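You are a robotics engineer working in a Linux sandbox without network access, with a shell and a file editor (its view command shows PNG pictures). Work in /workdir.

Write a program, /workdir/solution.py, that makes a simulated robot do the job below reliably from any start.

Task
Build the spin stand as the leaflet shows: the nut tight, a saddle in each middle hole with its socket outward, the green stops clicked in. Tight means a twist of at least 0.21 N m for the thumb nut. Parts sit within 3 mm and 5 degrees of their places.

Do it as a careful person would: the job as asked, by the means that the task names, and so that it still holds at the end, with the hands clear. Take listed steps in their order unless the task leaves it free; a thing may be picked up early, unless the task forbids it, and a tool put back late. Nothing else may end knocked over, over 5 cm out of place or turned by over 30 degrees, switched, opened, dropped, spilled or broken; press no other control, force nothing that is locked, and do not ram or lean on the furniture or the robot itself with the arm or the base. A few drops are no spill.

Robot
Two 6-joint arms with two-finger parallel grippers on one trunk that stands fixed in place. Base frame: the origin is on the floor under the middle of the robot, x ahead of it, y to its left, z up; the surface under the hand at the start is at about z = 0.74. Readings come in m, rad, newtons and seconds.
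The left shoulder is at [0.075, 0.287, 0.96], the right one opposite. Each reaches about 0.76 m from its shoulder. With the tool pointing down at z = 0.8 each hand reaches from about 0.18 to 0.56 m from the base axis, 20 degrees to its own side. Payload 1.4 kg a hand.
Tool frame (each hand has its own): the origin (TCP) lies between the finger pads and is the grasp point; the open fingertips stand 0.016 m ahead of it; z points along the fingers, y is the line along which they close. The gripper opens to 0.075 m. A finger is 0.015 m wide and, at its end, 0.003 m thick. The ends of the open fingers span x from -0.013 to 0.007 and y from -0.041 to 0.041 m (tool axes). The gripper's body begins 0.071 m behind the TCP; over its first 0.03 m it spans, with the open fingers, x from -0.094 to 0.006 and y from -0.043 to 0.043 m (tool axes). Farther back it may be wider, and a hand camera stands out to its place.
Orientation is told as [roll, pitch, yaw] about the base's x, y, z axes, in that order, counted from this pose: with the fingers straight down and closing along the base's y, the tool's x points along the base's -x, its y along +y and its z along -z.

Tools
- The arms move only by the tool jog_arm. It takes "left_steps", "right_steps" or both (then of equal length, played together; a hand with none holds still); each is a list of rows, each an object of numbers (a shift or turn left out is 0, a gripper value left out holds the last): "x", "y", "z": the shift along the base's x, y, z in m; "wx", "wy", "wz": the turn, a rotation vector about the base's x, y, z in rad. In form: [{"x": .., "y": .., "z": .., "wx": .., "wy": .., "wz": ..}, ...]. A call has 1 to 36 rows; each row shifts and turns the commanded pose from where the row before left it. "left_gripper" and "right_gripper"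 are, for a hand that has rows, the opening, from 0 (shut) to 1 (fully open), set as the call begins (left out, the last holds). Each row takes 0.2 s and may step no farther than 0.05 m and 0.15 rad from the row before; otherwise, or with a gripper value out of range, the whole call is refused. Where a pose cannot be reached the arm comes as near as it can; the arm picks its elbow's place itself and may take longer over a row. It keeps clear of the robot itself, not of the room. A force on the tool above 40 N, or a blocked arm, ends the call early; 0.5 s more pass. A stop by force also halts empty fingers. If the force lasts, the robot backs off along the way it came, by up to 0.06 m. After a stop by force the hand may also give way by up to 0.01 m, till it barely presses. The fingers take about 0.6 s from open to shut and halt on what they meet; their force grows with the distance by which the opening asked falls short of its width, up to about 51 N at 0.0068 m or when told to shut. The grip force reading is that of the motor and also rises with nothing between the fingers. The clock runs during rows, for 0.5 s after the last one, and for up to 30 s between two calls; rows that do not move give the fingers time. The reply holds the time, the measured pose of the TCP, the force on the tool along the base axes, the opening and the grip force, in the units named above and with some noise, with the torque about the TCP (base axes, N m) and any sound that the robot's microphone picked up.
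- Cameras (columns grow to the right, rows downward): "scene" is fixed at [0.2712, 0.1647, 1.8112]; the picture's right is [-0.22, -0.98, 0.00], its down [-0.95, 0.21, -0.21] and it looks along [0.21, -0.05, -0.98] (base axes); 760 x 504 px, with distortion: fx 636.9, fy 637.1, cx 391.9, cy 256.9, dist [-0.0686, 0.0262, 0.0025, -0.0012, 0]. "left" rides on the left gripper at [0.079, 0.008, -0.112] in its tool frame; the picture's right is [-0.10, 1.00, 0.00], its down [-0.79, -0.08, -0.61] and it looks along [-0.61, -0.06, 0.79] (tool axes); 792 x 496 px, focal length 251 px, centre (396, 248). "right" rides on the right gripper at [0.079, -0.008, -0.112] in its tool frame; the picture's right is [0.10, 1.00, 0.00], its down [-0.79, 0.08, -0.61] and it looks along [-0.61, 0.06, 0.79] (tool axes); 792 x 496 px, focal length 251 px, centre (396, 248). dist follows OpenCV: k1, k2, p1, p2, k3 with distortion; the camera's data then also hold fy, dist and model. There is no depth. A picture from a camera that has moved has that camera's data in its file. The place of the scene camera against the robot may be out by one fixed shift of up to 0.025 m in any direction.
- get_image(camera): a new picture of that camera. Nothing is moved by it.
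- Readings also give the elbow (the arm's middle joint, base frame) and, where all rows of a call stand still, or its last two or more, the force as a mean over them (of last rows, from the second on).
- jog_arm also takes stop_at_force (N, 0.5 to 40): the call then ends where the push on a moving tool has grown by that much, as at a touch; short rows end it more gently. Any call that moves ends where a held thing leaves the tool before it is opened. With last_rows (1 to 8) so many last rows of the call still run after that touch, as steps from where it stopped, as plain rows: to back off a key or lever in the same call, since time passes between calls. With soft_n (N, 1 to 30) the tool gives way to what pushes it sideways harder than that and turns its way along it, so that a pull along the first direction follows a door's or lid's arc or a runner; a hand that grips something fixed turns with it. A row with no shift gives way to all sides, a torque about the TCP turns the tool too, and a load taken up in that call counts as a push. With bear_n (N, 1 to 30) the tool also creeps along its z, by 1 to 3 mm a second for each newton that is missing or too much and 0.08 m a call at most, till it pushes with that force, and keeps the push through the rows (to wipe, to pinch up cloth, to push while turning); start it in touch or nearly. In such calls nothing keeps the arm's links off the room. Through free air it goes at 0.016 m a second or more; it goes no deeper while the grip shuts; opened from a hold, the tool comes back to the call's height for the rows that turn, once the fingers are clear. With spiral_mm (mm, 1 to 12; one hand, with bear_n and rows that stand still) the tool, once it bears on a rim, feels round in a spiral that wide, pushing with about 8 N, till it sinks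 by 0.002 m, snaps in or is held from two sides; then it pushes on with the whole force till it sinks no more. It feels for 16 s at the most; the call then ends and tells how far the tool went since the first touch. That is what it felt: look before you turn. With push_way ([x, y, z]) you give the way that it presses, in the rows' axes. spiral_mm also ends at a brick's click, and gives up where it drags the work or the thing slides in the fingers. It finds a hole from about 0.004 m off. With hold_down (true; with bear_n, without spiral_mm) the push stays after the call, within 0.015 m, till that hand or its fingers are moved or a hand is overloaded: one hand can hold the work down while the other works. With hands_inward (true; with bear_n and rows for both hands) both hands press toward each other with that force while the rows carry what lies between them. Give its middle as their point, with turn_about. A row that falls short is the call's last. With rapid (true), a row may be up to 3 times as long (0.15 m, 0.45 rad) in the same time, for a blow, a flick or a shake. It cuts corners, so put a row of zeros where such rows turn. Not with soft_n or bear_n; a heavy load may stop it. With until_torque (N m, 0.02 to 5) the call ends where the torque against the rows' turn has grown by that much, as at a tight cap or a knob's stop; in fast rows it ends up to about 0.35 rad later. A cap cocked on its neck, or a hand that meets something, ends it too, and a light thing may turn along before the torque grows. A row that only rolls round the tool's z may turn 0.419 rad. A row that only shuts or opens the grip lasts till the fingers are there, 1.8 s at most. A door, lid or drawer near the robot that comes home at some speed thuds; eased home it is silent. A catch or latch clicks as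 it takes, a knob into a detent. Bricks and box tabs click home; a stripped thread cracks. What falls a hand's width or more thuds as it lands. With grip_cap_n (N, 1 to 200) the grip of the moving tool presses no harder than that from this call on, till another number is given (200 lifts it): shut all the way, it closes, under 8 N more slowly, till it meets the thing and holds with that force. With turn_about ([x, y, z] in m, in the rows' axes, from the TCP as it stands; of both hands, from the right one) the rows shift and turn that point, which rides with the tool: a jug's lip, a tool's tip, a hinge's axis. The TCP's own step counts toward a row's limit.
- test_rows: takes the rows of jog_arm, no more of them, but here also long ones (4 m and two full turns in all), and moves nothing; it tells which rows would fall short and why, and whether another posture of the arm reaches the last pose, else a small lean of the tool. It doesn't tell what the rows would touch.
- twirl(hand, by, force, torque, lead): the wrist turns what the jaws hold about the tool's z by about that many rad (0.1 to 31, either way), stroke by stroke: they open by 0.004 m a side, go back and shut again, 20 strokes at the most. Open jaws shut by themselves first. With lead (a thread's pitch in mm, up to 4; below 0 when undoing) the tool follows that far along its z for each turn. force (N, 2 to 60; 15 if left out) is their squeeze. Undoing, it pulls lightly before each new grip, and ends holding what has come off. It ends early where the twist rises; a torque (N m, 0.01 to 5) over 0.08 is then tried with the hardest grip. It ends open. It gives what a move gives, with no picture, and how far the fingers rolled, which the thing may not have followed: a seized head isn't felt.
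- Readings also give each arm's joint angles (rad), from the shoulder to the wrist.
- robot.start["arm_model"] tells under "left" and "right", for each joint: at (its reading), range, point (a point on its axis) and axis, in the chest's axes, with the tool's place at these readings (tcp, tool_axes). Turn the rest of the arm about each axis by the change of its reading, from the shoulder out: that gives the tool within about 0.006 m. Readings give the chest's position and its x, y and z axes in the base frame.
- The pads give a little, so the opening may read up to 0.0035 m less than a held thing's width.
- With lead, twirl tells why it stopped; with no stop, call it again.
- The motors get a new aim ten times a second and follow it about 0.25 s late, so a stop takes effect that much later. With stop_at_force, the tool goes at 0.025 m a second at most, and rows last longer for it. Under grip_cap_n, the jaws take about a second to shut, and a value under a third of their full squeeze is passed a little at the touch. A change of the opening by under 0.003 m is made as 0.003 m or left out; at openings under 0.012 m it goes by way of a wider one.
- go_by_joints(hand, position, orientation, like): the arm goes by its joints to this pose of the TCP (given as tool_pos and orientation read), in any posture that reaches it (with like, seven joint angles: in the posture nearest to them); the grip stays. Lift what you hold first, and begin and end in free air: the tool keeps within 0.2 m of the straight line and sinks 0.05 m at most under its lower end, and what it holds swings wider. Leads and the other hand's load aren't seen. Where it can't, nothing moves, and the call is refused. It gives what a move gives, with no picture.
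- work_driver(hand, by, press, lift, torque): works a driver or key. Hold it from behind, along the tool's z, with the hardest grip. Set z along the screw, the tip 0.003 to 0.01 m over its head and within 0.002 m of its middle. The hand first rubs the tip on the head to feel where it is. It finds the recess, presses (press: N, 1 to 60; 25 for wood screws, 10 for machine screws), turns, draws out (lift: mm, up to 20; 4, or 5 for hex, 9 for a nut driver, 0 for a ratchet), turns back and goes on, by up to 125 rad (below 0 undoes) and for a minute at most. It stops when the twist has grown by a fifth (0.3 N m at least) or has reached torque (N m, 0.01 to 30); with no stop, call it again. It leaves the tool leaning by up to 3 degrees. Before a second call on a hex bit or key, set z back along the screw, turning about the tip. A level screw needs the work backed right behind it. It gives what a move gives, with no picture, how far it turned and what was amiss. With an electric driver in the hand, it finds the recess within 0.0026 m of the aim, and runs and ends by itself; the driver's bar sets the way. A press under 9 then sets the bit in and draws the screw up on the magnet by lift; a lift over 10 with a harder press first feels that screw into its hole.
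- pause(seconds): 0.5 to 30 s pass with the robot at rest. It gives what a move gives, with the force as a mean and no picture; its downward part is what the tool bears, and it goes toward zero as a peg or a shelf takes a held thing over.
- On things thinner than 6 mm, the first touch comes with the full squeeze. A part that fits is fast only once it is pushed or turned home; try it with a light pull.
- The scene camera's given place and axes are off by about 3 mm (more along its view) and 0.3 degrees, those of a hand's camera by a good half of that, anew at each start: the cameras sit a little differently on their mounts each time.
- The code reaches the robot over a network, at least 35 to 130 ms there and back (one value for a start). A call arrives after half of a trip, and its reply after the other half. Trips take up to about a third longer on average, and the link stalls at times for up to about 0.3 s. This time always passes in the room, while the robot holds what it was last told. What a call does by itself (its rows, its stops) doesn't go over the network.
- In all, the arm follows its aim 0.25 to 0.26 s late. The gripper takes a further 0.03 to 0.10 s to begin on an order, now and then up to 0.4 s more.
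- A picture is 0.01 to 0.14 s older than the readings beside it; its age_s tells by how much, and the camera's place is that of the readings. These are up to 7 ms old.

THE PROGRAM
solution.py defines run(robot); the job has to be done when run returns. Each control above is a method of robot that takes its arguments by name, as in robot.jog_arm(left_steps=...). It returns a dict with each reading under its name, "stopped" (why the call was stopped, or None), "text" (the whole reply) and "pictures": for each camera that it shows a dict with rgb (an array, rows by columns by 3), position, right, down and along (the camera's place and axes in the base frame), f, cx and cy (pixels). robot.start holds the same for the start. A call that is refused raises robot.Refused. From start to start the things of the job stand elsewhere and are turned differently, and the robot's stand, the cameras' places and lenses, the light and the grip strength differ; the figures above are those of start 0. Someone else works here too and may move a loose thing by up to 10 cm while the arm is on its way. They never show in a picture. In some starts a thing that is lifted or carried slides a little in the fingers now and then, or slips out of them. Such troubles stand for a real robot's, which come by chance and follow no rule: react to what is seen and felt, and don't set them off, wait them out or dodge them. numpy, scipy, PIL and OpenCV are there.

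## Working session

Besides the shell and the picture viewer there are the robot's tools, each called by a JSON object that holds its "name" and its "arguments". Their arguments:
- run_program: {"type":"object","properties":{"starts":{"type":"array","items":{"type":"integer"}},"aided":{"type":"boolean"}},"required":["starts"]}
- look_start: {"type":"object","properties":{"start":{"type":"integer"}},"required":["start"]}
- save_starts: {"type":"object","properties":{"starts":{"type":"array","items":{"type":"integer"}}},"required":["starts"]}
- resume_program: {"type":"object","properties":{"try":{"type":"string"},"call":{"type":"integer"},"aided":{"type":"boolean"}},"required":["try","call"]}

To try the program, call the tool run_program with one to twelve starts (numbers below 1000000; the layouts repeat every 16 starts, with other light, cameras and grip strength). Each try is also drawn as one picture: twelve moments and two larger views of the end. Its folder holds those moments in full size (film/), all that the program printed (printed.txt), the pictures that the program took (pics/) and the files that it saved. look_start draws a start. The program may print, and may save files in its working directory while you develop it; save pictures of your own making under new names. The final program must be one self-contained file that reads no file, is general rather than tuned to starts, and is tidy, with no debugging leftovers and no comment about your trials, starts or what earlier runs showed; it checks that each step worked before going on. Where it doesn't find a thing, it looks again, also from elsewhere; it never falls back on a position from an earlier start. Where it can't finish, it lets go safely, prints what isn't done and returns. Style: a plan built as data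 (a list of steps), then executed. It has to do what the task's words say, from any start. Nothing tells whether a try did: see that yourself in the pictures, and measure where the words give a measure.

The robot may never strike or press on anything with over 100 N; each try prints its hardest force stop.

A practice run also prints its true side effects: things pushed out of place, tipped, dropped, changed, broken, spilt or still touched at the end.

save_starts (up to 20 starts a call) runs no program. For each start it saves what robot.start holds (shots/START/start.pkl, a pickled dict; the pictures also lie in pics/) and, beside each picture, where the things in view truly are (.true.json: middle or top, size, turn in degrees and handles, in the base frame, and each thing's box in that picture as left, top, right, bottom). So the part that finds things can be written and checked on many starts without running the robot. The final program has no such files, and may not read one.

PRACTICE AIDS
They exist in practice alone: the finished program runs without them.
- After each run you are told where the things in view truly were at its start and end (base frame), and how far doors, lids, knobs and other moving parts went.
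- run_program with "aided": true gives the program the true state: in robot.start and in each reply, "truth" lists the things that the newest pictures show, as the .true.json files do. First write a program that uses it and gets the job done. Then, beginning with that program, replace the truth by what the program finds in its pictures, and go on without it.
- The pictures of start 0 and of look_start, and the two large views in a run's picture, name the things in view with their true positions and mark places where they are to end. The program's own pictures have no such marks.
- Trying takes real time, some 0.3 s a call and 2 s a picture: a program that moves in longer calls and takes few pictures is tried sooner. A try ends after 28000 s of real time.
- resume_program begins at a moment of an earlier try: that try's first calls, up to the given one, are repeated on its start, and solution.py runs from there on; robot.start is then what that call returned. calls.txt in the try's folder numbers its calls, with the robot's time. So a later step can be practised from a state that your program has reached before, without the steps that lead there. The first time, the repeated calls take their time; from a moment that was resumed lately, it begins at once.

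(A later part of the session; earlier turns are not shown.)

```bash
cd /workdir; cat src/i_planning.py
```

```text
# ---------------------------------------------------------------- ways to take a thing

@dataclass
class Pinches:
    """Where the pads may hold a kind: rows of point (3), closing axis (3), width and cost.

    give is how much higher they still hold it; rolls are slants at which it comes round in them.
    Pinches that cost ROUGH or more, and skewed ones, serve only to put the thing down elsewhere.
    """
    rows: list
    give: float
    rolls: tuple = (0,)
    skews: tuple = (0, -12, 12, -24, 24, -35, 35)


ROUGH = 5


def all_round(height, width, degrees=10, cost=0):
    return [(0, 0, height, np.cos(angle), np.sin(angle), 0, width, cost) for angle in steps_of(degrees, 180)]


ARM_PINCHES = Pinches([(x * end, 0, 7.5, 0, 1, 0, 22, cost) for end in (-1, 1) for x, cost in (
    (38, 0), (50, 0.4), (22, ROUGH), (70, ROUGH + 1), (90, ROUGH + 3))], 5.5, (0, -6, 6, -11, 11, -15, 15, -20, 20, -26, 26), (0,))
PINCHES = {
    RING: Pinches(all_round(4.5, 36), 3.5), CAGE: Pinches(all_round(5, 36), 2.5), DISC: Pinches(all_round(4.2, 40), 3.5),
    HUB: Pinches(all_round(49, 55.6), 3), NUT: Pinches(all_round(9, 31), 4),
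    SILVER_ARM: ARM_PINCHES, BLACK_ARM: ARM_PINCHES,
    SADDLE: Pinches([(0, 0, 11, 0, 1, 0, 31.8, 0), (0, 0, 16, 1, 0, 0, 43.7, 1.5)], 5, (0, -8, 8)),
    PEG: Pinches(all_round(20, 15.8, 12) + all_round(13, 15.8, 12, ROUGH + 2) + all_round(26, 15.8, 12, ROUGH + 2)
                 + [(0, 0, 14.6, 0, 0, 1, 29.3, ROUGH)], 3.5),
}
TURNING_PINCHES = Pinches([(x * end, 0, 7.5, 0, 1, 0, 22, cost) for end in (-1, 1) for x, cost in (
    (138, 0), (100, 0.2), (55, 0.4))], 3)


class Grips:
    """Tool poses that take a thing as it lies, and how it would then lie in the tool's frame."""

    def __init__(self, thing, pinches, rough):
        rows = np.array([row for row in pinches.rows if rough or row[7] < ROUGH], float)
        rows = rows[np.abs(rows[:, 3:6] @ thing.frame[2, :3]) < 0.62]
        skews = pinches.skews if rough else (0,)
        row, sign, lean, roll, skew = (values.ravel() for values in np.meshgrid(
            np.arange(len(rows)), (-1, 1), np.arange(-40, 53, 4) * DEG, np.array(pinches.rolls) * DEG, np.array(skews) * DEG))
        points, axes = carry(thing.frame, rows[row, :3] * MM), sign[:, None] * rows[row, 3:6] @ thing.frame[:3, :3].T
        yaw, slant = np.arctan2(-axes[:, 0], axes[:, 1]), np.arcsin(axes[:, 2])
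        self.tools, square = (pose(points - turned @ PAD, turned) for turned in (
            tool_axes(yaw + skew, lean, slant + roll), tool_axes(yaw, lean, slant)))
        self.held = inverse(square) @ thing.frame
        self.width = rows[row, 6] * MM
        self.give = pinches.give * MM - self.width / 2 * np.abs(np.sin(roll))
        self.cost = (rows[row, 7] + ((lean - 8 * DEG) / (40 * DEG)) ** 2 + (slant / (20 * DEG)) ** 2
                     + (roll / (18 * DEG)) ** 2 + (skew / (15 * DEG)) ** 2)


# ---------------------------------------------------------------- planning among the things

TRUNK = Shape([box(None, (-100, 125), (-400, 400), (400, 970))])
COLUMN = np.array([8, 20, 40, 70, 100, 130]) * MM
SPARE = 0.7 * MM
DIRECT = 6.0
SCREWING_HEIGHT = 120.5 * MM
SCREWING_OPENING = 48 * MM
TURNS = tuple(np.array([0, -30, 30, -60, 60, -90, 90, -120, 120, -150, 150, 180]) * DEG)


@dataclass
class Move:
    """A way to take a thing and to set it down, after turning the rotor by turn.

    spots are poses on the table with their costs, if the thing is only to be laid elsewhere.
    """
    hand: Hand
    thing: Thing
    tool: np.ndarray = None
    opening: float = None
    width: float = None
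    held: np.ndarray = None
    turn: float = 0.0
    cost: float = 0.0
    spots: tuple = None


def posture_cost(hand, tools):
    room = joint_room(hand.errors.joints(tools))
    return np.where(room > 0.04, (np.maximum(0.3 - room, 0) / 0.2) ** 2, np.inf)


def seat_cost(hand, tools, seats):
    """The cost of setting a thing down: best with the camera well above it, and the fingers steep."""
    sight = unit((tools @ hand.errors.eye)[..., :3, 3] - seats[..., :3, 3])
    return (posture_cost(hand, tools) + (np.arccos(np.clip(sight[..., 2], -1, 1)) / (55 * DEG)) ** 4
            + (np.arccos(np.clip(-tools[..., 2, 2], -1, 1)) / (60 * DEG)) ** 4)


def distances(points, obstacles):
    """How far points are from the obstacles and the table, which the fingertips may graze."""
    result = points[..., 2] - TABLE + 1.5 * MM
    for shape, frame in obstacles:
        result = np.minimum(result, shape.distance(frame, points))
    return result


def gripper_clearance(tools, opening, obstacles):
    middles, radii = gripper_balls(opening)
    return (distances(carry(tools, middles), obstacles) - radii).min(-1)


def outer_balls(count=36):
    """The indices of some of the gripper's balls that lie far apart, the fingertips first."""
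    middles = gripper_balls(0.04)[0]
    chosen = list(np.flatnonzero((middles[:, 2] > 13 * MM) & (np.abs(middles[:, 1]) > 0.021) & (np.abs(middles[:, 0] - MM) > 4 * MM)))
    while len(chosen) < count:
        chosen.append(length(middles[:, None] - middles[chosen]).min(-1).argmax())
    return chosen


OUTER_BALLS = outer_balls()


def may_clear(tools, openings, obstacles, most):
    """A quick first check of many tool poses: whether rising by most might set them free."""
    middles, radii = gripper_balls(openings, OUTER_BALLS)
    return (distances(carry(tools, middles), obstacles) - radii).min(-1, initial=1) + most > SPARE


def rise_to_clear(tool, opening, obstacles, most):
    """How far a tool pose has to rise to be free, with a free way up from it; None if it can't."""
    middles, radii = gripper_balls(opening)
    points = carry(tool, middles)
    room = distances(points, obstacles) - radii
    if room.min() + most < SPARE:
        return None
    rises, near = np.arange(0, max(most, 0) + 1e-6, 0.5 * MM), room < most + SPARE
    free = (distances(points[near] + np.outer(rises, Z)[:, None], obstacles) - radii[near] >= SPARE).all(-1)
    if not free.any():
        return None
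    rise = rises[free.argmax()]
    column = shifted(tool, rise * Z + np.outer(COLUMN, way_up(tool)))
    return rise if gripper_clearance(column, opening, obstacles).min() > 0.5 * SPARE else None


def arm_shapes(hand, joints, opening):
    """The gripper and the links of an arm, as the other one's obstacles."""
    places = link_frames(hand.side, joints + hand.errors.values[5:])[0]
    cube = np.array(list(itertools.product((-0.035, 0.035), repeat=3)))
    links = [Solid((places[first:first + 2, None] + cube).reshape(-1, 3)) for first in (1, 2, 3)]
    return [(gripper_bulk(opening), hand.errors.tool(joints)), (Shape(links), np.eye(4))]


def arm_clearance(hand, joints, opening, obstacles):
    """The clearance of the gripper, its load and the forearm for rows of joint angles."""
    middles, radii = gripper_balls(opening)
    if hand.load:
        edges = hand.load.kind.shape.edges
        load = carry(hand.held, edges[::len(edges) // 100 + 1, 0])
        middles, radii = np.vstack([middles, load]), np.r_[radii, np.zeros(len(load))]
    places = link_frames(hand.side, joints + hand.errors.values[5:])[0]
    forearm = np.linspace(places[:, 2], places[:, 3], 6, axis=1)
    points = np.concatenate([carry(hand.errors.tool(joints), middles), forearm], 1)
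    return np.minimum((distances(points, obstacles) - np.r_[radii, np.full(6, 0.04)]).min(-1), joint_room(joints) + 0.02)


def reaches_above(hand, tool, height):
    return joint_room(hand.errors.joints(shifted(tool, height * Z))) > 0.02


class World:
    """The things on the table, and plans for moving among them."""

    def __init__(self, hands):
        self.hands, self.things, self.table = hands, [], None

    def all(self, kind, mounted=None):
        return [thing for thing in self.things if thing.kind is kind and mounted in (None, thing.mounted)]

    @property
    def axis(self):
        return self.all(BASE)[0].place

    @property
    def rotor(self):
        return [thing for thing in self.things if thing.mounted]

    def spin(self, angle):
        """The motion of the rotor as it turns by an angle."""
        return flat_pose(self.axis, angle) @ pose(-self.axis)

    def turn_rotor(self, angle):
        for thing in self.rotor:
            thing.frame = self.spin(angle) @ thing.frame

    def free_seats(self, seat):
        """The carriers, with the poses on them, that no part has taken yet."""
        carriers = [thing for thing in self.things if thing.kind in seat.carriers and (thing.mounted or thing.kind is BASE)]
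        return [(carrier, local) for carrier in carriers for local in seat.poses
                if all(length(thing.place - carry(carrier.frame, local[:3, 3])) > 8.5 * MM for thing in self.all(seat.kind, True))]

    def seat_frames(self, seat):
        return np.array([carrier.frame @ local for carrier, local in self.free_seats(seat)])

    def foreseen(self, seat):
        """The world as it will be when the saddles' or the stops' turn has come."""
        world = copy.copy(self)
        world.things = [thing for thing in self.things if thing.kind in (BASE, JIG, LEAFLET, PEG, seat.kind)]
        for earlier in (HUB_SEAT, SILVER_SEAT, BLACK_SEAT, NUT_SEAT) + (SADDLE_SEAT,) * 4 * (seat is PEG_SEAT):
            world.things.append(Thing(earlier.kind, world.seat_frames(earlier)[0], mounted=True))
        return world

    def shapes(self, *without, turn=0.0):
        """Shape and frame of all that stands on the table."""
        spin = self.spin(turn) if turn else np.eye(4)
        return [(thing.kind.shape, spin @ thing.frame if thing.mounted else thing.frame) for thing in self.things
                if thing not in without and all(thing is not hand.load for hand in self.hands)]

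    def obstacles(self, hand, *without, turn=0.0):
        others = [shape for other in self.hands if other is not hand and other.busy
                  for shape in arm_shapes(other, other.joints, other.opening)]
        return self.shapes(*without, turn=turn) + others + [(TRUNK, np.eye(4))]

    def route(self, hand, tool, opening):
        """Joint angles that lead to a pose: straight up, across as low as is safe, and straight down.

        The way across stays over the height of the loose parts, since they may have been moved.
        """
        tallest = 80 if self.all(HUB, False) and hand.load not in self.all(HUB) else 20
        layer = Shape([box(None, (190, 900), (-780, 780), (0, tallest))]), pose(TABLE * Z)
        obstacles, start, best = self.obstacles(hand), hand.aimed, (0, None)
        for extra in (0, 0.02, 0.045, 0.07, 0.1, 0.13, 0.17, 0.22):
            level = min(start[2, 3], tool[2, 3]) + extra
            up, down = (hand.joints_for(shifted(end, np.outer(np.linspace(0, max(level - end[2, 3], 0), 5), Z)))
                        for end in (start, tool))
            across = np.linspace(up[-1], down[-1], int(np.abs(down[-1] - up[-1]).max() / 0.04) + 2)
            room = arm_clearance(hand, across, max(opening, hand.opening), obstacles).min()
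            room = min(room, max(arm_clearance(hand, across, opening, [layer]).min() + 7 * MM, 8 * MM))
            if room > best[0]:
                best = room, np.vstack([up[1:], down[::-1]])
            if room > 12 * MM:
                break
        if best[1] is None:
            raise Trouble(f"no free way for the {hand.side} hand")
        return best[1]

    def take(self, hand, thing, grips, index, turn):
        """The grip of that index, opened and raised as far as it has to be; None if it isn't free."""
        obstacles = self.obstacles(hand, turn=turn)
        for play in (14 * MM, 8 * MM, 22 * MM):
            opening = min(grips.width[index] + play, FULL_OPENING)
            dip = (opening - grips.width[index]) / 2 * abs(grips.tools[index][2, 1])
            rises = [rise_to_clear(grips.tools[index], width, obstacles, grips.give[index] + dip) for width in (opening, opening - 5 * MM)]
            if None not in rises:
                rise = max(max(rises) - dip, 0)
                tool = shifted(grips.tools[index], rise * Z)
                held = shifted(grips.held[index], -rise * tool[2, :3])
                move = Move(hand, thing, tool, opening, grips.width[index], held, turn)
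                return move if reaches_above(hand, tool, 0.03) else None
        return None

    def in_sight(self, hand, tools, thing, turn):
        """Whether the camera sees a loose thing past the rotor, from just over these tool poses."""
        part = np.linspace(0.3, 1, 12)[:, None]
        lines = thing.middle + part * ((tools @ hand.errors.eye)[:, None, :3, 3] + 15 * MM * Z - thing.middle)
        rotor = [(other.kind.shape, self.spin(turn) @ other.frame) for other in self.rotor]
        return (distances(lines, rotor) > 5 * MM + 15 * MM * (1 - part[:, 0])).all(-1)

    def gap(self, hand, thing, held, width, seat, travel, turn=0.0):
        """How far above its seat a held thing has to be let go; None if it can't be brought there."""
        tool = seat @ inverse(held)
        if not reaches_above(hand, tool, travel + 10 * MM):
            return None
        obstacles = self.obstacles(hand, thing, turn=turn)
        gaps = [rise_to_clear(tool, opening, obstacles, 5 * MM) for opening in (width - 1 * MM, width + 7 * MM)]
        return None if None in gaps else max(gaps)

    def plan(self, thing, seats, travel, costs=0.0, rough=False):
        """The best move that takes a thing to one of the seats, which turn with the rotor unless rough."""
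        grips, best = Grips(thing, PINCHES[thing.kind], rough), Move(None, thing, cost=np.inf)
        for hand in self.hands:
            prices = grips.cost + posture_cost(hand, grips.tools)
            usable = np.argsort(prices)[:np.isfinite(prices).sum()]
            still = self.obstacles(hand, thing, *self.rotor)
            usable = usable[may_clear(grips.tools[usable], grips.width[usable] + 6 * MM, still, grips.give[usable])][:600]
            for turn in self.turns(thing.kind):
                extra = 0.0 if turn == 0 else 1.5 + abs(turn) / 2
                obstacles, places = self.obstacles(hand, thing, turn=turn), seats if rough else self.spin(turn) @ seats
                chosen = usable[extra + prices[usable] + np.min(costs) < best.cost - 0.3]
                chosen = chosen[self.in_sight(hand, grips.tools[chosen], thing, turn)]
                chosen = chosen[may_clear(grips.tools[chosen], grips.width[chosen] + 6 * MM, obstacles, grips.give[chosen])][:250]
                tools = places @ inverse(grips.held[chosen])[:, None]
                totals = extra + prices[chosen, None] + costs + seat_cost(hand, tools, places)
                order = np.argsort(totals, None)[:min(1500, (totals < best.cost).sum())]
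                grip, seat = np.unravel_index(order, totals.shape)
                free = may_clear(tools[grip, seat], grips.width[chosen[grip]] + 7 * MM, obstacles, 5 * MM)
                moves, checks = {}, 0
                for row, column in zip(grip[free], seat[free]):
                    if row not in moves:
                        moves[row] = self.take(hand, thing, grips, chosen[row], turn)
                    move = moves[row]
                    if move and self.gap(hand, thing, move.held, move.width, places[column], travel, turn) is not None:
                        best, move.cost = move, totals[row, column]
                    checks += move is not None
                    if best is move or checks + len(moves) > 60:
                        break
        return best

    def spots(self, thing, lying):
        """Poses on the bare table at which a thing would lie well clear of all others and of the rotor's sweep."""
        places = np.array([(x, y, TABLE) for x in np.arange(0.27, 0.62, 0.03) for y in np.arange(-0.48, 0.49, 0.03)])
        yaws = np.array(steps_of(20, 360) if len(thing.kind.yaws) > 1 else steps_of(60, 360))
        frames = (flat_pose(places[:, None], yaws) @ lying).reshape(-1, 4, 4)
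        points = carry(frames, thing.kind.shape.inside(thing.kind.colour)[::3] / 0.65 - thing.kind.shape.middle * 0.54)
        sweep = 0.16 if thing.kind in (SADDLE, PEG) or self.all(SILVER_ARM, True) else 0.07
        room = np.min([shape.distance(frame, points) for shape, frame in self.shapes(thing)]
                      + [length(points[..., :2] - self.axis[:2]) - sweep, -self.table.distance(points) - 10 * MM], (0, 2))
        return frames[room > 20 * MM], (np.maximum(60 * MM - room, 0)[room > 20 * MM] / (30 * MM)) ** 2

    def good_spots(self, thing, seats):
        """Free spots with their costs: low where the thing can be taken well to one of the seats."""
        lying = thing.kind.poses[-1]
        spots, costs = self.spots(thing, lying)
        grips = Grips(Thing(thing.kind, lying), PINCHES[thing.kind], False)
        places = np.concatenate([self.spin(turn) @ seats[::len(seats) // 40 + 1] for turn in TURNS[:5]])
        onward = np.full(len(spots), np.inf)
        for hand in self.hands:
            chosen = np.argsort(grips.cost)[:600:3]
            prices = grips.cost[chosen] + seat_cost(hand, places @ inverse(grips.held[chosen])[:, None], places).min(-1)
            for index in np.argsort(prices)[:40:4]:
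                onward = np.minimum(onward, prices[index] + posture_cost(hand, spots @ inverse(grips.held[chosen[index]])))
        best = np.argsort(costs + 2 * onward)[:600:2]
        return spots[best], (costs + 2 * onward)[best]

    def turns(self, kind):
        """The turns of the rotor that may help with a kind of part."""
        return TURNS if self.all(SILVER_ARM, True) or (self.all(HUB, True) and not kind.round) else TURNS[:1]

    def plan_aside(self, thing, seats):
        """A move that lays a thing where it can be taken well to one of the seats."""
        spots, costs = self.good_spots(thing, seats)
        move = self.plan(thing, spots, 10 * MM, costs, rough=True)
        move.spots = spots, costs
        return move

    def next_move(self, seat):
        """The best move toward filling a seat: straight there, or else by way of a better spot. It has no hand if there is none."""
        seats, things = self.seat_frames(seat), self.all(seat.kind, False)
        if not things:
            raise Trouble(f"no {seat.kind.name} in sight")
        best = min((self.plan(thing, seats, seat.travel) for thing in things), key=lambda move: move.cost)
        for thing in things:
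            if best.cost > DIRECT + thing.detours:
                aside = self.plan_aside(thing, seats)
                if aside.hand and (best.hand is None or aside.cost < best.cost + ROUGH):
                    return aside
        return best

    def early_move(self, seat):
        """A move that lays a thing aside now, because the rotor would make that harder; None if none does."""
        later = self.foreseen(seat)
        seats = later.seat_frames(seat)
        for thing in self.all(seat.kind, False):
            if not thing.detours and length(thing.place - self.axis) < 0.24 and later.plan(thing, seats, seat.travel).cost > DIRECT:
                move = self.plan_aside(thing, seats)
                if move.cost < later.plan_aside(thing, seats).cost - 1:
                    return move
        return None

    def choose_seat(self, hand, seats, travel, costs=0.0):
        """For a held thing: the index of the best seat that it can be brought to, and the gap there."""
        totals = costs + seat_cost(hand, seats @ inverse(hand.held), seats)
        for index in np.argsort(totals)[:min(300, np.isfinite(totals).sum())]:
            gap = self.gap(hand, hand.load, hand.held, hand.width, seats[index], travel)
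            if gap is not None:
                return index, gap
        raise Trouble(f"the {hand.load.kind.name} can't be set down as it is held")

    def rotor_grips(self, hands, angle):
        """Grips on the rotor with which it can be turned by an angle, best first: those that leave its middle free."""
        arms = self.all(SILVER_ARM, True) + self.all(BLACK_ARM, True)
        spins = self.spin(np.linspace(0, angle, int(abs(angle) / 0.15) + 2))
        options = []
        for thing in arms or self.all(HUB, True):
            grips = Grips(thing, TURNING_PINCHES if arms else PINCHES[HUB], False)
            off_axis = length((carry(grips.tools, BODY_BALLS[:, :3] * MM) - self.axis)[..., :2]).min(-1)
            for hand in hands:
                costs = grips.cost + posture_cost(hand, spins[:, None] @ grips.tools).max(0)
                costs += (np.maximum(0.17 - off_axis, 0) / 0.03) ** 2
                options += [(costs[index], hand, thing, grips, index) for index in np.flatnonzero(np.isfinite(costs))]
        for cost, hand, thing, grips, index in sorted(options, key=lambda option: option[0])[:200]:
            move = self.take(hand, thing, grips, index, 0.0)
            still = self.obstacles(hand, *self.rotor)
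            if move and gripper_clearance(spins @ move.tool, move.opening, still).min() > 5 * MM \
                    and reaches_above(hand, spins[-1] @ move.tool, 0.03):
                move.cost = cost
                yield move

    def stroke(self, hand, lean, holder):
        """The longest clockwise arc of tool poses round the nut that keeps clear of the holding hand."""
        axes = tool_axes(np.arange(180, -180, -4) * DEG, lean)
        tools = pose(self.axis + SCREWING_HEIGHT * Z - axes @ PAD, axes)
        joints = hand.errors.joints(tools)
        free = (joint_room(joints) > 0.09) & reaches_above(hand, tools, 0.03)
        other = arm_shapes(holder.hand, holder.hand.errors.joints(holder.tool), holder.opening)
        free[free] = arm_clearance(hand, joints[free], SCREWING_OPENING, other) > 12 * MM
        runs = [list(run) for usable, run in itertools.groupby(range(len(free)), free.__getitem__) if usable]
        return tools[max(runs, key=len, default=[])[:40]]

    def plan_screwing(self):
        """A grip that holds the rotor, the other hand, and its stroke round the nut."""
        options = []
        for hand, other in (self.hands, self.hands[::-1]):
            for holder in itertools.islice(self.rotor_grips([other], 0.0), 0, 24, 3):
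                options += [(holder, hand, self.stroke(hand, lean * DEG, holder)) for lean in (18, 26)]
        return max(options, key=lambda option: len(option[2]) - 4 * option[0].cost)


# ---------------------------------------------------------------- dragging a bar that lies out of reach

STRIDE = 5 * MM
GYRATION = 0.095
SPINE = np.outer(np.linspace(-0.144, 0.144, 25), X)
FINGERTIPS = np.array([(x, y * side, z + 0.6) for x, y, z in FINGER_END for side in (-1, 1)]) * MM


def floor_plan(world, thing):
    """A function that tells how far points are from what a bar on the table has to keep off."""
    def reader(room):
        return lambda points: room[tuple(np.clip(np.rint((points[..., :2] - CORNER) / CELL).astype(int), 0, np.array(CELLS) - 1).T)].T

    grid = np.stack(np.meshgrid(*map(np.arange, CELLS), [0], indexing="ij"), -1)[:, :, 0] * CELL + np.r_[CORNER, TABLE + 3 * MM]
    fields = [-world.table.distance(grid)] + [other.kind.shape.distance(other.frame, grid) - (other.kind is not JIG) * 4 * MM
                                              for other in world.things if other is not thing and not other.mounted]
    return reader(np.min([field + max(12 * MM - reader(field)(carry(thing.frame, SPINE)).min(), 0) for field in fields], 0))


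def strokes(frame, room):
    """Ways to draw a point of a bar along it and then aside: the points, the bar's poses and which of them it gets to."""
    handle, veer, strides, bend = (values.ravel() for values in np.meshgrid(
        np.array([-135, -85, -35, 35, 85, 135]) * MM, np.arange(-9, 10, 3) * DEG, (0, 4, 10, 18, 26, 34, 42, 50),
        np.array([-120, -90, -65, -40, -20, 20, 40, 65, 90, 120]) * DEG))
    handles, yaw, poses, free = np.outer(handle, X), np.full(len(handle), yaw_of(frame)), [], []
    place, ahead = carry(frame, handles), yaw + np.pi * (handle < 0)
    for count in range(80):
        poses.append(flat_pose(place, yaw) @ pose(-handles))
        free.append(room(carry(poses[-1], SPINE)).min(-1) > 9.5 * MM)
        heading = ahead + np.where(count < strides, veer, bend)
        place = place + STRIDE * turn(np.outer(heading, Z)) @ X
        yaw = yaw + STRIDE * np.sin(heading - yaw) * handle / (handle ** 2 + GYRATION ** 2)
    return handles, np.stack(poses, 1), np.minimum.accumulate(np.stack(free, 1), 1)


def ease_of_taking(hands, kind, frames, room):
    """For poses of a bar on the table: the joints' room in its best grip, less for a slanted one."""
    grips = Grips(Thing(kind, np.eye(4)), Pinches(PINCHES[kind].rows, 0, (0, -13, 13), (0,)), True)
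    chosen = np.random.default_rng(0).permutation(len(grips.tools))[:300]
    tools = frames[:, None] @ grips.tools[chosen]
    fingers = room(carry(tools, PAD + np.outer((-1, 1), Y) * 19 * MM)).min(-1)
    ease = np.max([joint_room(hand.errors.joints(tools)) for hand in hands], 0)
    return (np.minimum(ease, 0.25) - 0.01 * grips.cost[chosen] - (fingers < 2 * MM)).max(-1)


def fingertip_tools(world, thing, points):
    """The best hand, with its poses, to put the shut fingertips on a row of points; None if neither can."""
    axes = tool_axes(*(values.ravel() * DEG for values in np.meshgrid(np.arange(-180, 180, 15), np.arange(-40, 45, 10), np.arange(-50, 55, 5))))
    tips = FINGERTIPS @ axes.transpose(0, 2, 1)
    tools = pose(points - tips[np.arange(len(tips)), tips[..., 2].argmin(-1)][:, None], axes[:, None])
    options = []
    for hand in world.hands:
        costs = posture_cost(hand, tools[:, np.linspace(0, len(points) - 1, 5).astype(int)]).max(-1) + 10 * (1 + axes[:, 2, 2])
        options += [(costs[index], hand, tools[index]) for index in np.flatnonzero(np.isfinite(costs))]
    for _, hand, path in sorted(options, key=lambda option: option[0])[:20]:
        if gripper_clearance(path, 0.0, world.obstacles(hand, thing)).min() > 3 * MM:
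            return hand, path
    return None


def plan_drag(world, thing):
    """A hand, its poses and the poses of a bar that it drags to where that can be taken, or nearer to it."""
    room = floor_plan(world, thing)
    handles, poses, free = strokes(thing.frame, room)
    free[:, :-1] &= ~free[:, 1:] | (np.arange(free.shape[1] - 1) % 8 == 0)
    steps, ways = np.nonzero(free.T)
    ends = poses[ways, steps]
    first = np.unique(np.rint(np.c_[ends[:, :2, 3] / (4 * MM, 15 * MM), yaw_of(ends) / 0.04]), axis=0, return_index=True)[1]
    first = np.sort(first)[::len(first) // 1500 + 1]
    worth = ease_of_taking(world.hands, thing.kind, ends[first], room) - 0.25 * STRIDE * steps[first]
    for index in first[np.argsort(-worth)[:min(40, (worth > worth[0]).sum())]]:
        frames = poses[ways[index], :steps[index] + 1]
        found = fingertip_tools(world, thing, carry(frames, (handles[ways[index]] + 10 * MM * Z)[None])[:, 0])
        if found:
            return *found, frames
    raise Trouble(f"the {thing.kind.name} lies out of reach")
```

```bash
cd /workdir; cat src/j_eyes.py
```

```text
# ---------------------------------------------------------------- looking and moving about

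# Place, yaw, lean and roll of the left hand; the right one's are mirrored.
PARK = ((0.2, 0.5, 0.98), 0.6, 0.0, 0.0)
LOOKOUTS = (((0.37, 0.10, 0.91), -0.3, 0.0, 0.0), ((0.37, 0.36, 0.91), 0.3, 0.0, 0.15),
            ((0.55, 0.38, 0.90), 0.1, 0.4, -0.2), ((0.56, 0.16, 0.90), 0.2, 0.45, 0.1),
            ((0.47, 0.01, 0.91), -0.9, 0.35, 0.0))
LOOKOUT_SHIFTS = ((0, 0, 0), (-0.05, 0.05, 0), (0.02, -0.05, 0.01), (-0.09, -0.02, 0), (0, 0.09, 0.02))


def station(hand, place, yaw, lean, roll):
    return pose(np.multiply(place, (1, hand.outward, 1)), tool_axes(yaw * hand.outward, lean, roll * hand.outward))


def held_doubt(hand, tool, shift, spin):
    """The covariance of a held thing that may have slid between the pads and turned about them."""
    lever = carry(tool, PAD) - carry(tool, hand.held[:3, 3])
    return spread((shift, 0.3 * MM, shift), (0.02, spin, 0.02), lever, tool[:3, :3])


class Observer:
    """Moves the hands through free air, and keeps the world's model true to their pictures."""

    def __init__(self, robot):
        self.robot = robot
        self.hands = [Hand(robot, side) for side in ("left", "right")]
        self.world, self.map, self.scene_pose = World(self.hands), None, None
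        self.surveys = 0

    def go(self, hand, tool, opening):
        for other in self.hands:
            if other is not hand and not other.busy:
                self.park(other)
        hand.follow(self.world.route(hand, tool, opening), 0.6 if hand.load else 1.0, None if hand.load else opening)
        hand.learn_aim(1.0)

    def park(self, hand):
        if not hand.parked:
            hand.follow(self.world.route(hand, station(hand, *PARK), hand.opening), 1.0)
            hand.parked = True

    def look(self, hand):
        view = hand.picture()
        self.map.place(view, hand.errors)
        view.tool = view.pose @ inverse(hand.errors.eye)
        return view

    def tour(self, hand, shift):
        """Views from a hand's lookouts, after which it parks."""
        views = []
        for (place, *angles), opening in zip(LOOKOUTS, itertools.cycle((FULL_OPENING, 0.035))):
            self.go(hand, station(hand, place + shift, *angles), opening)
            views.append(self.look(hand))
        self.park(hand)
        return views

    def survey(self):
        """Looks over the table, from elsewhere each time, and finds the things that aren't known or have moved."""
        for hand in self.hands:
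            self.park(hand)
        views = [View(self.robot.get_image(camera="scene")["pictures"]["scene"])]
        shift = LOOKOUT_SHIFTS[self.surveys % len(LOOKOUT_SHIFTS)] + 0.04 * Z * bool(self.world.all(HUB, True))
        first, self.surveys = not self.world.things, self.surveys + 1
        if first:
            self.map = SpeckleMap(views[0])
        else:
            self.map.prepare(views[0])
            views[0].pose = self.scene_pose
        for hand in self.hands:
            own = self.tour(hand, shift)
            if first:
                hand.find_eye(own)
            views += [view for view in own if view.hits]
        if first:
            self.set_up(views)
        self.review_rotor(views)
        self.find_loose_things(views)

    def set_up(self, views):
        """Maps the table and finds what stands fixed on it."""
        self.map.refine(views, {hand.side: hand.errors for hand in self.hands})
        self.scene_pose = views[0].pose
        self.world.table = Solid(np.vstack([self.map.spots - Z, self.map.spots + Z]))
        for fit in search(views, BASE, 1, []):
            self.world.things = [Thing(BASE, fit.frame), Thing(JIG, find_jig(views, fit.frame).frame)]
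        if not self.world.things:
            raise Trouble("the base is not in sight")

    def find_loose_things(self, views):
        """Finds the leaflet and the parts that aren't mounted anew: by their colours, on the tray or where they were."""
        world = self.world
        old = [thing for thing in world.things if thing.kind not in (BASE, JIG) and not thing.mounted]
        world.things = [thing for thing in world.things if thing not in old]
        posts = [world.all(JIG)[0].frame @ pose(np.r_[post, 0] * MM) @ ON_TRAY[0] for post in POSTS]
        for kind in (LEAFLET,) + PARTS:
            before = [thing for thing in old if thing.kind is kind]
            hints = [thing.frame for thing in before] + posts * (kind.poses is ON_TRAY)
            missing = kind.count - len(world.all(kind))
            for fit in search(views, kind, missing, world.shapes(), hints) if missing else ():
                detours = [thing.detours for thing in before if length(thing.place - fit.frame[:3, 3]) < 0.04]
                world.things.append(Thing(kind, fit.frame, detours=max(detours, default=0)))

    def fit_mounted(self, views, thing, others, spin=0.05, turn=0.0):
        frame = self.world.spin(turn) @ thing.frame
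        return fit_shape(best_views(views, thing.kind.shape, frame), thing.kind.shape, frame,
                         spread((MM, MM, 2 * MM), (0.02, 0.02, spin * (len(thing.kind.yaws) > 1 or thing.kind is HUB))), others)

    def review_rotor(self, views):
        """Finds how the rotor is turned, and forgets the saddles that aren't on it."""
        world = self.world
        guides = world.all(SILVER_ARM, True) or world.all(HUB, True)
        if guides:
            def trial(angle):
                fit = self.fit_mounted(views, guides[0], world.shapes(guides[0], turn=angle), 0.15, angle)
                angle = wrap(yaw_of(fit.frame) - yaw_of(guides[0].frame))
                riders = [self.fit_mounted(views, thing, world.shapes(thing, turn=angle), turn=angle).quality
                          for thing in world.all(SADDLE, True) + world.all(PEG, True) if fit.quality > GOOD_FIT]
                return 3 * fit.quality + sum(riders) - 0.05 * abs(angle), angle

            world.turn_rotor(max(map(trial, steps_of(20, 360)))[1])
        for saddle in world.all(SADDLE, True):
            fit = self.fit_mounted(views, saddle, world.shapes(saddle))
            if fit.quality < GOOD_FIT or length(fit.frame[:3, 3] - saddle.place) > 4 * MM:
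                world.things.remove(saddle)

    def in_front(self, hand, view, *without):
        """All that may hide a thing in a hand's view, apart from that hand's gripper."""
        load = [(hand.load.kind.shape, view.tool @ hand.held)] if hand.load and hand.load not in without else []
        return self.world.obstacles(hand, *without) + load

    def refit_lying(self, hand, view, thing, shift=2 * MM):
        """Updates a loose thing from a view. One that isn't near its place is forgotten."""
        fit = fit_lying([view], thing.kind, thing.frame, self.in_front(hand, view, thing), shift, 0.06, 1.08)
        if fit.quality > GOOD_FIT:
            thing.frame = fit.frame
        elif fit.points >= 12:
            self.world.things.remove(thing)
            raise Trouble(f"the {thing.kind.name} is not where it was")
        return thing.frame

    def fit_held(self, hand, view, shift, spin):
        others = self.in_front(hand, view, hand.load) + [(view.gripper, view.tool)]
        return fit_shape([view.unmasked()], hand.load.kind.shape, view.tool @ hand.held,
                         held_doubt(hand, view.tool, shift, spin), others)

    def refit_held(self, hand, view):
        """Where the load is in a view. If it has slid in the fingers, its grip is updated."""
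        wide = self.fit_held(hand, view, 4 * MM, 0.15)
        close = self.fit_held(hand, view, 0.6 * MM, 0.015)
        if wide.quality > 1.25 * close.quality:
            close, hand.held = wide, inverse(view.tool) @ wide.frame
        return close.frame

    def refit_carrier(self, hand, view, carrier):
        """Where the base or a part of the rotor is in a view. The rotor's turn is updated."""
        others, lever = self.in_front(hand, view, carrier), self.world.axis + 0.08 * Z - carrier.place
        if carrier.kind is BASE:
            return fit_shape([view], BASE.shape, carrier.frame, spread((MM, MM, 0.2 * MM), 0.001), others).frame
        for spin in (0.15, 0.02):
            fit = fit_shape([view], carrier.kind.shape, carrier.frame,
                            spread((0.5 * MM, 0.5 * MM, 0.3 * MM), (0.004, 0.004, spin), lever), others)
            self.world.turn_rotor(wrap(yaw_of(fit.frame) - yaw_of(carrier.frame)))
        return fit.frame

    def align(self, hand, find_goal, point, samples):
        """Brings the aim onto the tool pose that find_goal tells from a view, and gives that pose.

        The arm jitters, so it comes down some times. point is what has to be exact, in the tool's frame.
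        """
        for count in range(1, samples + 5):
            view = self.look(hand)
            goal = hand.tool @ inverse(view.tool) @ find_goal(view)
            miss = step_between(hand.aimed @ pose(point), goal @ pose(point))
            if length(miss[:2]) > 40 * MM or length(miss[3:]) > 0.5:
                raise Surprise(f"the {hand.side} hand's goal is not as planned")
            if count > samples and length(miss[:2]) < 1.2 * MM / samples and length(miss[3:]) < 0.02:
                break
            hand.sink_to(shifted(goal, (count == 1) * 3 * MM * Z))
            hand.learn_aim(max(1 / count, 0.3))
        return goal
```

```bash
cd /workdir; cat src/k_builder.py
```

```text
# ---------------------------------------------------------------- building

HOVER = 5 * MM
TIGHT = 0.45
DRAG_FORCE = 3


class Builder(Observer):
    """The skills that the plan's steps name."""

    tight = False

    def reach(self, move):
        """Comes down round a thing with open fingers."""
        hand, thing = move.hand, move.thing
        grip = inverse(thing.frame) @ move.tool
        top = carry(thing.frame, thing.kind.shape.corners)[:, 2].max()
        up = way_up(move.tool)
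        hover = np.clip(top + 18 * MM - move.tool[2, 3] + move.opening / 2 * abs(move.tool[2, 1]), 8 * MM, 28 * MM) * up

        def goal(view):
            tool = (self.refit_carrier if thing.mounted else self.refit_lying)(hand, view, thing) @ grip
            change = step_between(move.tool, tool)
            if not thing.mounted and (length(change[:3]) > 6 * MM or length(change[3:]) > 0.2):
                raise Surprise(f"the {thing.kind.name} lies otherwise")
            return shifted(tool, hover)

        self.go(hand, shifted(move.tool, (0.04 if thing.mounted else 0.08) * up), move.opening)
        over = self.align(hand, goal, PAD, 1 if thing.mounted else 2)
        hand.glide_to(shifted(over, -hover))

    def take(self, move):
        hand, thing = move.hand, move.thing
        self.reach(move)
        if (hand.tool - hand.aimed)[2, 3] > 6 * MM:
            raise Trouble(f"a finger came down on something at the {thing.kind.name}")
        hand.set_opening(0)
        if abs(hand.opening + 1.5 * MM - move.width) > 4 * MM:
            hand.set_opening(move.opening)
            raise Trouble(f"the fingers missed the {thing.kind.name}")
        view = self.look(hand)
        pads = view.tool @ pose(PAD)
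        off = step_between(np.eye(4), inverse(pads) @ thing.frame @ inverse(move.held) @ pose(PAD))
        hand.held = nudged(pose(PAD), off * (1, 0, 1, 0, 1, 0)) @ pose(-PAD) @ move.held
        hand.load, hand.width = thing, move.width
        hand.rise(25 * MM)

    def let_go(self, hand, play=7 * MM):
        hand.set_opening(hand.width + play)
        hand.load = None
        hand.rise(25 * MM)

    def lower(self, hand, over, depth):
        """Lowers a held thing from over its hole by a depth. If it bears on a rim, it feels for the hole."""
        for part in [part for part in np.array([5, 9, 20, 35]) * MM if part < depth - 2 * MM] + [depth]:
            hand.glide_to(shifted(over, -(HOVER + part) * Z), SLOW / 2 if part < 10 * MM else SLOW)
            if (hand.tool - hand.aimed)[2, 3] > 3.8 * MM:
                hand.feel_down()
                return

    def click_in(self, hand, over, depth):
        """Pushes a held thing from over its socket ever harder, then eases off. Tells whether it clicked."""
        rim, home = (shifted(over, -(HOVER + part) * Z) for part in (depth / 2, depth))
        hand.heard = ""
        hand.glide_to(rim, SLOW / 2)
        for force in range(4, 25, 4):
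            if "snap" not in hand.heard:
                hand.press(rim, force)
        for force in (4, 0):
            hand.press(home if "snap" in hand.heard else rim, force)
        return "snap" in hand.heard

    def set_down(self, hand, seat, carrier, local, gap):
        """Brings a held thing into its seat, and keeps hold of it."""
        above = (seat.travel + HOVER) * Z

        def goal(view):
            held = inverse(view.tool) @ self.refit_held(hand, view)
            return shifted(self.refit_carrier(hand, view, carrier) @ local, above) @ inverse(held)

        self.go(hand, shifted(carrier.frame @ local, above + 10 * MM * Z) @ inverse(hand.held), hand.opening)
        for _ in range(3):
            over = self.align(hand, goal, hand.held[:3, 3], 3)
            if seat.clicks:
                seated = self.click_in(hand, over, seat.travel)
            else:
                self.lower(hand, over, seat.travel - gap + 1 * MM)
                seated = self.height_over(hand, carrier, local) < min(gap + 3.5 * MM, seat.travel - 2.5 * MM)
            if seated:
                return
            hand.glide_to(shifted(over, 5 * MM * Z))
        raise Trouble(f"the {hand.load.kind.name} doesn't go into its place")

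    def height_over(self, hand, carrier, local):
        view = self.look(hand)
        return (self.refit_held(hand, view) - self.refit_carrier(hand, view, carrier) @ local)[2, 3]

    def put_down(self, hand, spots, costs):
        """Lays the held thing on the best of some free spots of the table."""
        self.refit_held(hand, self.look(hand))
        index, gap = self.world.choose_seat(hand, spots, 10 * MM, costs)
        self.go(hand, shifted(spots[index], 30 * MM * Z) @ inverse(hand.held), hand.opening)
        over = self.align(hand, lambda view: shifted(spots[index], 10 * MM * Z) @ inverse(hand.held), PAD, 1)
        hand.glide_to(shifted(over, (gap - 11 * MM) * Z))
        hand.load.frame, hand.load.detours = spots[index], hand.load.detours + 3
        self.let_go(hand)

    def lay_aside(self, move):
        self.take(move)
        self.put_down(move.hand, *move.spots)

    def drag(self, thing):
        """Draws a bar over the table with shut fingertips, for as long as it follows as planned."""
        if thing.kind not in (SILVER_ARM, BLACK_ARM):
            raise Trouble(f"no way to bring the {thing.kind.name} to its place")
        hand, tools, frames = plan_drag(self.world, thing)
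        self.reach(Move(hand, thing, tools[0], 0.0))
        lag = (hand.aimed - tools[0])[:3, 3]
        for last in range(7, len(tools) + 7, 7):
            last = min(last, len(tools) - 1)
            hand.press(shifted(tools[max(last - 7, 0):last + 1], lag), DRAG_FORCE)
            view = self.look(hand)
            reached = length((tools - view.tool)[:last + 1, :2, 3]).argmin()
            lag[:2] += 0.5 * (tools[last] - view.tool)[:2, 3]
            thing.frame = frames[reached]
            self.refit_lying(hand, view, thing, 6 * MM)
            if length(carry(thing.frame, SPINE) - carry(frames[reached], SPINE)).max() > 15 * MM:
                break
        hand.press(hand.tool, 0)
        hand.rise(60 * MM)
        self.refit_lying(hand, self.look(hand), thing, 4 * MM)

    def make_room(self):
        """Lays aside the small parts that would be hard to take from under the rotor."""
        for seat in () if self.world.rotor else (SADDLE_SEAT, PEG_SEAT):
            for move in iter(lambda: self.world.early_move(seat), None):
                self.lay_aside(move)

    def free_hands(self):
        """Lets go of whatever the hands hold, and parks them."""
        for hand in sorted(self.hands, key=lambda hand: hand.busy):
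            if hand.lost_load:
                self.world.things.remove(hand.load)
                hand.load = None
            if hand.load:
                self.put_down(hand, *self.world.spots(hand.load, hand.load.kind.poses[-1]))
            elif self.world.things and not hand.parked:
                hand.set_opening(hand.opening + 10 * MM)
                hand.rise(25 * MM)
            hand.busy = False
            self.park(hand)

    def turn_rotor(self, angle):
        move = next(self.world.rotor_grips(self.hands, angle), None)
        if move is None:
            raise Trouble("no grip to turn the rotor by")
        hand = move.hand
        self.reach(move)
        hand.set_opening(0 if move.thing.kind is HUB else move.width + 2 * MM)
        hand.follow(hand.joints_for(self.world.spin(np.linspace(0, angle, 30)) @ hand.aimed), 0.4)
        self.world.turn_rotor(angle)
        hand.set_opening(move.opening)
        hand.rise(25 * MM)
        self.refit_carrier(hand, self.look(hand), move.thing)

    def fetch(self, seat):
        """Gets a part for a seat into a hand, and gives that hand."""
        for _ in range(12):
            move = self.world.next_move(seat)
            try:
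                if move.hand is None:
                    self.drag(move.thing)
                elif move.turn:
                    self.turn_rotor(move.turn)
                elif move.spots:
                    self.lay_aside(move)
                else:
                    self.take(move)
                    return move.hand
            except Surprise:
                if any(hand.load for hand in self.hands):
                    raise
        raise Trouble(f"no good grip on the {seat.kind.name}")

    def mount(self, seat):
        hand = self.fetch(seat)
        thing, free = hand.load, self.world.free_seats(seat)
        index, gap = self.world.choose_seat(hand, self.world.seat_frames(seat), seat.travel)
        carrier, local = free[index]
        self.set_down(hand, seat, carrier, local, gap)
        thing.frame, thing.mounted = carrier.frame @ local, True
        self.let_go(hand, 18 * MM if seat.clicks else 7 * MM)
        self.check_seated(hand, thing)

    def fill(self, seat):
        while self.world.free_seats(seat):
            self.mount(seat)

    def check_seated(self, hand, thing):
        view = self.look(hand)
        self.fit_mounted([view], thing, self.in_front(hand, view, thing))

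    def tighten(self):
        """Screws the nut down stroke by stroke, while the other hand keeps the rotor from turning."""
        if self.tight:
            return
        hub, nut = self.world.all(HUB)[0], self.world.all(NUT)[0]
        holder, hand, arc = self.world.plan_screwing()
        self.reach(holder)
        holder.hand.set_opening(holder.width + 3 * MM)
        holder.hand.busy = True
        middle = arc[len(arc) // 2]
        self.go(hand, shifted(middle, 0.04 * Z), SCREWING_OPENING)
        over = self.align(hand, lambda view: shifted(middle, self.refit_carrier(hand, view, hub)[:3, 3] - hub.place + 0.02 * Z), PAD, 2)
        hand.glide_to(shifted(over, -0.02 * Z))
        arc, lift, seated = shifted(arc, (hand.aimed - middle)[:3, 3]), 0.0, False
        for _ in range(1000 // len(arc)):
            joints = hand.joints_for(shifted(arc, lift * Z))
            back = joints[length(joints - hand.aim).argmin()::-1]
            hand.play(np.vstack([hand.aim, paced(hand.side, [hand.aim, *back], 1.0)]), SCREWING_OPENING)
            lift += 0.4 * (arc[0] - hand.tool)[2, 3]
            hand.set_opening(0)
            if not seated:
                seated = hand.play(paced(hand.side, joints, 0.6), until_torque=0.3)
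            elif self.pull_tight(hand, joints):
                break
            else:
                seated = False
        else:
            raise Trouble("the nut doesn't come tight")
        hand.set_opening(SCREWING_OPENING)
        hand.rise(30 * MM)
        nut.frame, self.tight = hub.frame @ raised(64), True
        self.check_seated(hand, nut)
        self.park(hand)
        holder.hand.busy = False
        holder.hand.set_opening(holder.opening)
        holder.hand.rise(25 * MM)
        self.refit_carrier(holder.hand, self.look(holder.hand), holder.thing)

    def pull_tight(self, hand, joints):
        """Turns on in small steps till the twist, read at rest, is enough."""
        for aim in joints[1:]:
            hand.play([aim] * 2)
            if hand.twist > TIGHT:
                return True
        return False

    def inspect(self):
        self.survey()
        for seat in SEATS:
            if self.world.free_seats(seat):
                raise Trouble(f"a {seat.kind.name} is not in its place")


# ---------------------------------------------------------------- the job

# A step that is done already does nothing, so after any trouble the plan is begun anew.
PLAN = [
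    ("freeing the hands", Builder.free_hands),
    ("looking over the table", Builder.survey),
    ("making room for the rotor", Builder.make_room),
    ("the lower bearing ring", Builder.fill, LOWER_RING_SEAT),
    ("the ball cage", Builder.fill, CAGE_SEAT),
    ("the upper bearing ring", Builder.fill, UPPER_RING_SEAT),
    ("the red hub", Builder.fill, HUB_SEAT),
    ("the silver arm", Builder.fill, SILVER_SEAT),
    ("the black arm", Builder.fill, BLACK_SEAT),
    ("the clamp disc", Builder.fill, DISC_SEAT),
    ("the thumb nut", Builder.fill, NUT_SEAT),
    ("tightening the thumb nut", Builder.tighten),
    ("the saddles", Builder.fill, SADDLE_SEAT),
    ("the green stops", Builder.fill, PEG_SEAT),
    ("the last look", Builder.inspect),
]
TRIES = 6


def run(robot):
    carry_out(Builder(robot), PLAN)


def carry_out(builder, plan):
    """Goes through the plan till it is done, or has failed TRIES times with no further part mounted."""
    failures, reached = collections.Counter(), 0
    while max(failures.values(), default=0) < TRIES:
        try:
            for index, (name, skill, *arguments) in enumerate(plan):
                reached = max(reached, index)
                skill(builder, *arguments)
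            print("The spin stand is built.")
            return
        except Exception as trouble:
            print(f"Trouble with {name}: {trouble}")
            failures[len(builder.world.rotor)] += 1
        builder.free_hands()
    print("Not done:", ", ".join(step[0] for step in plan[reached:]))
```

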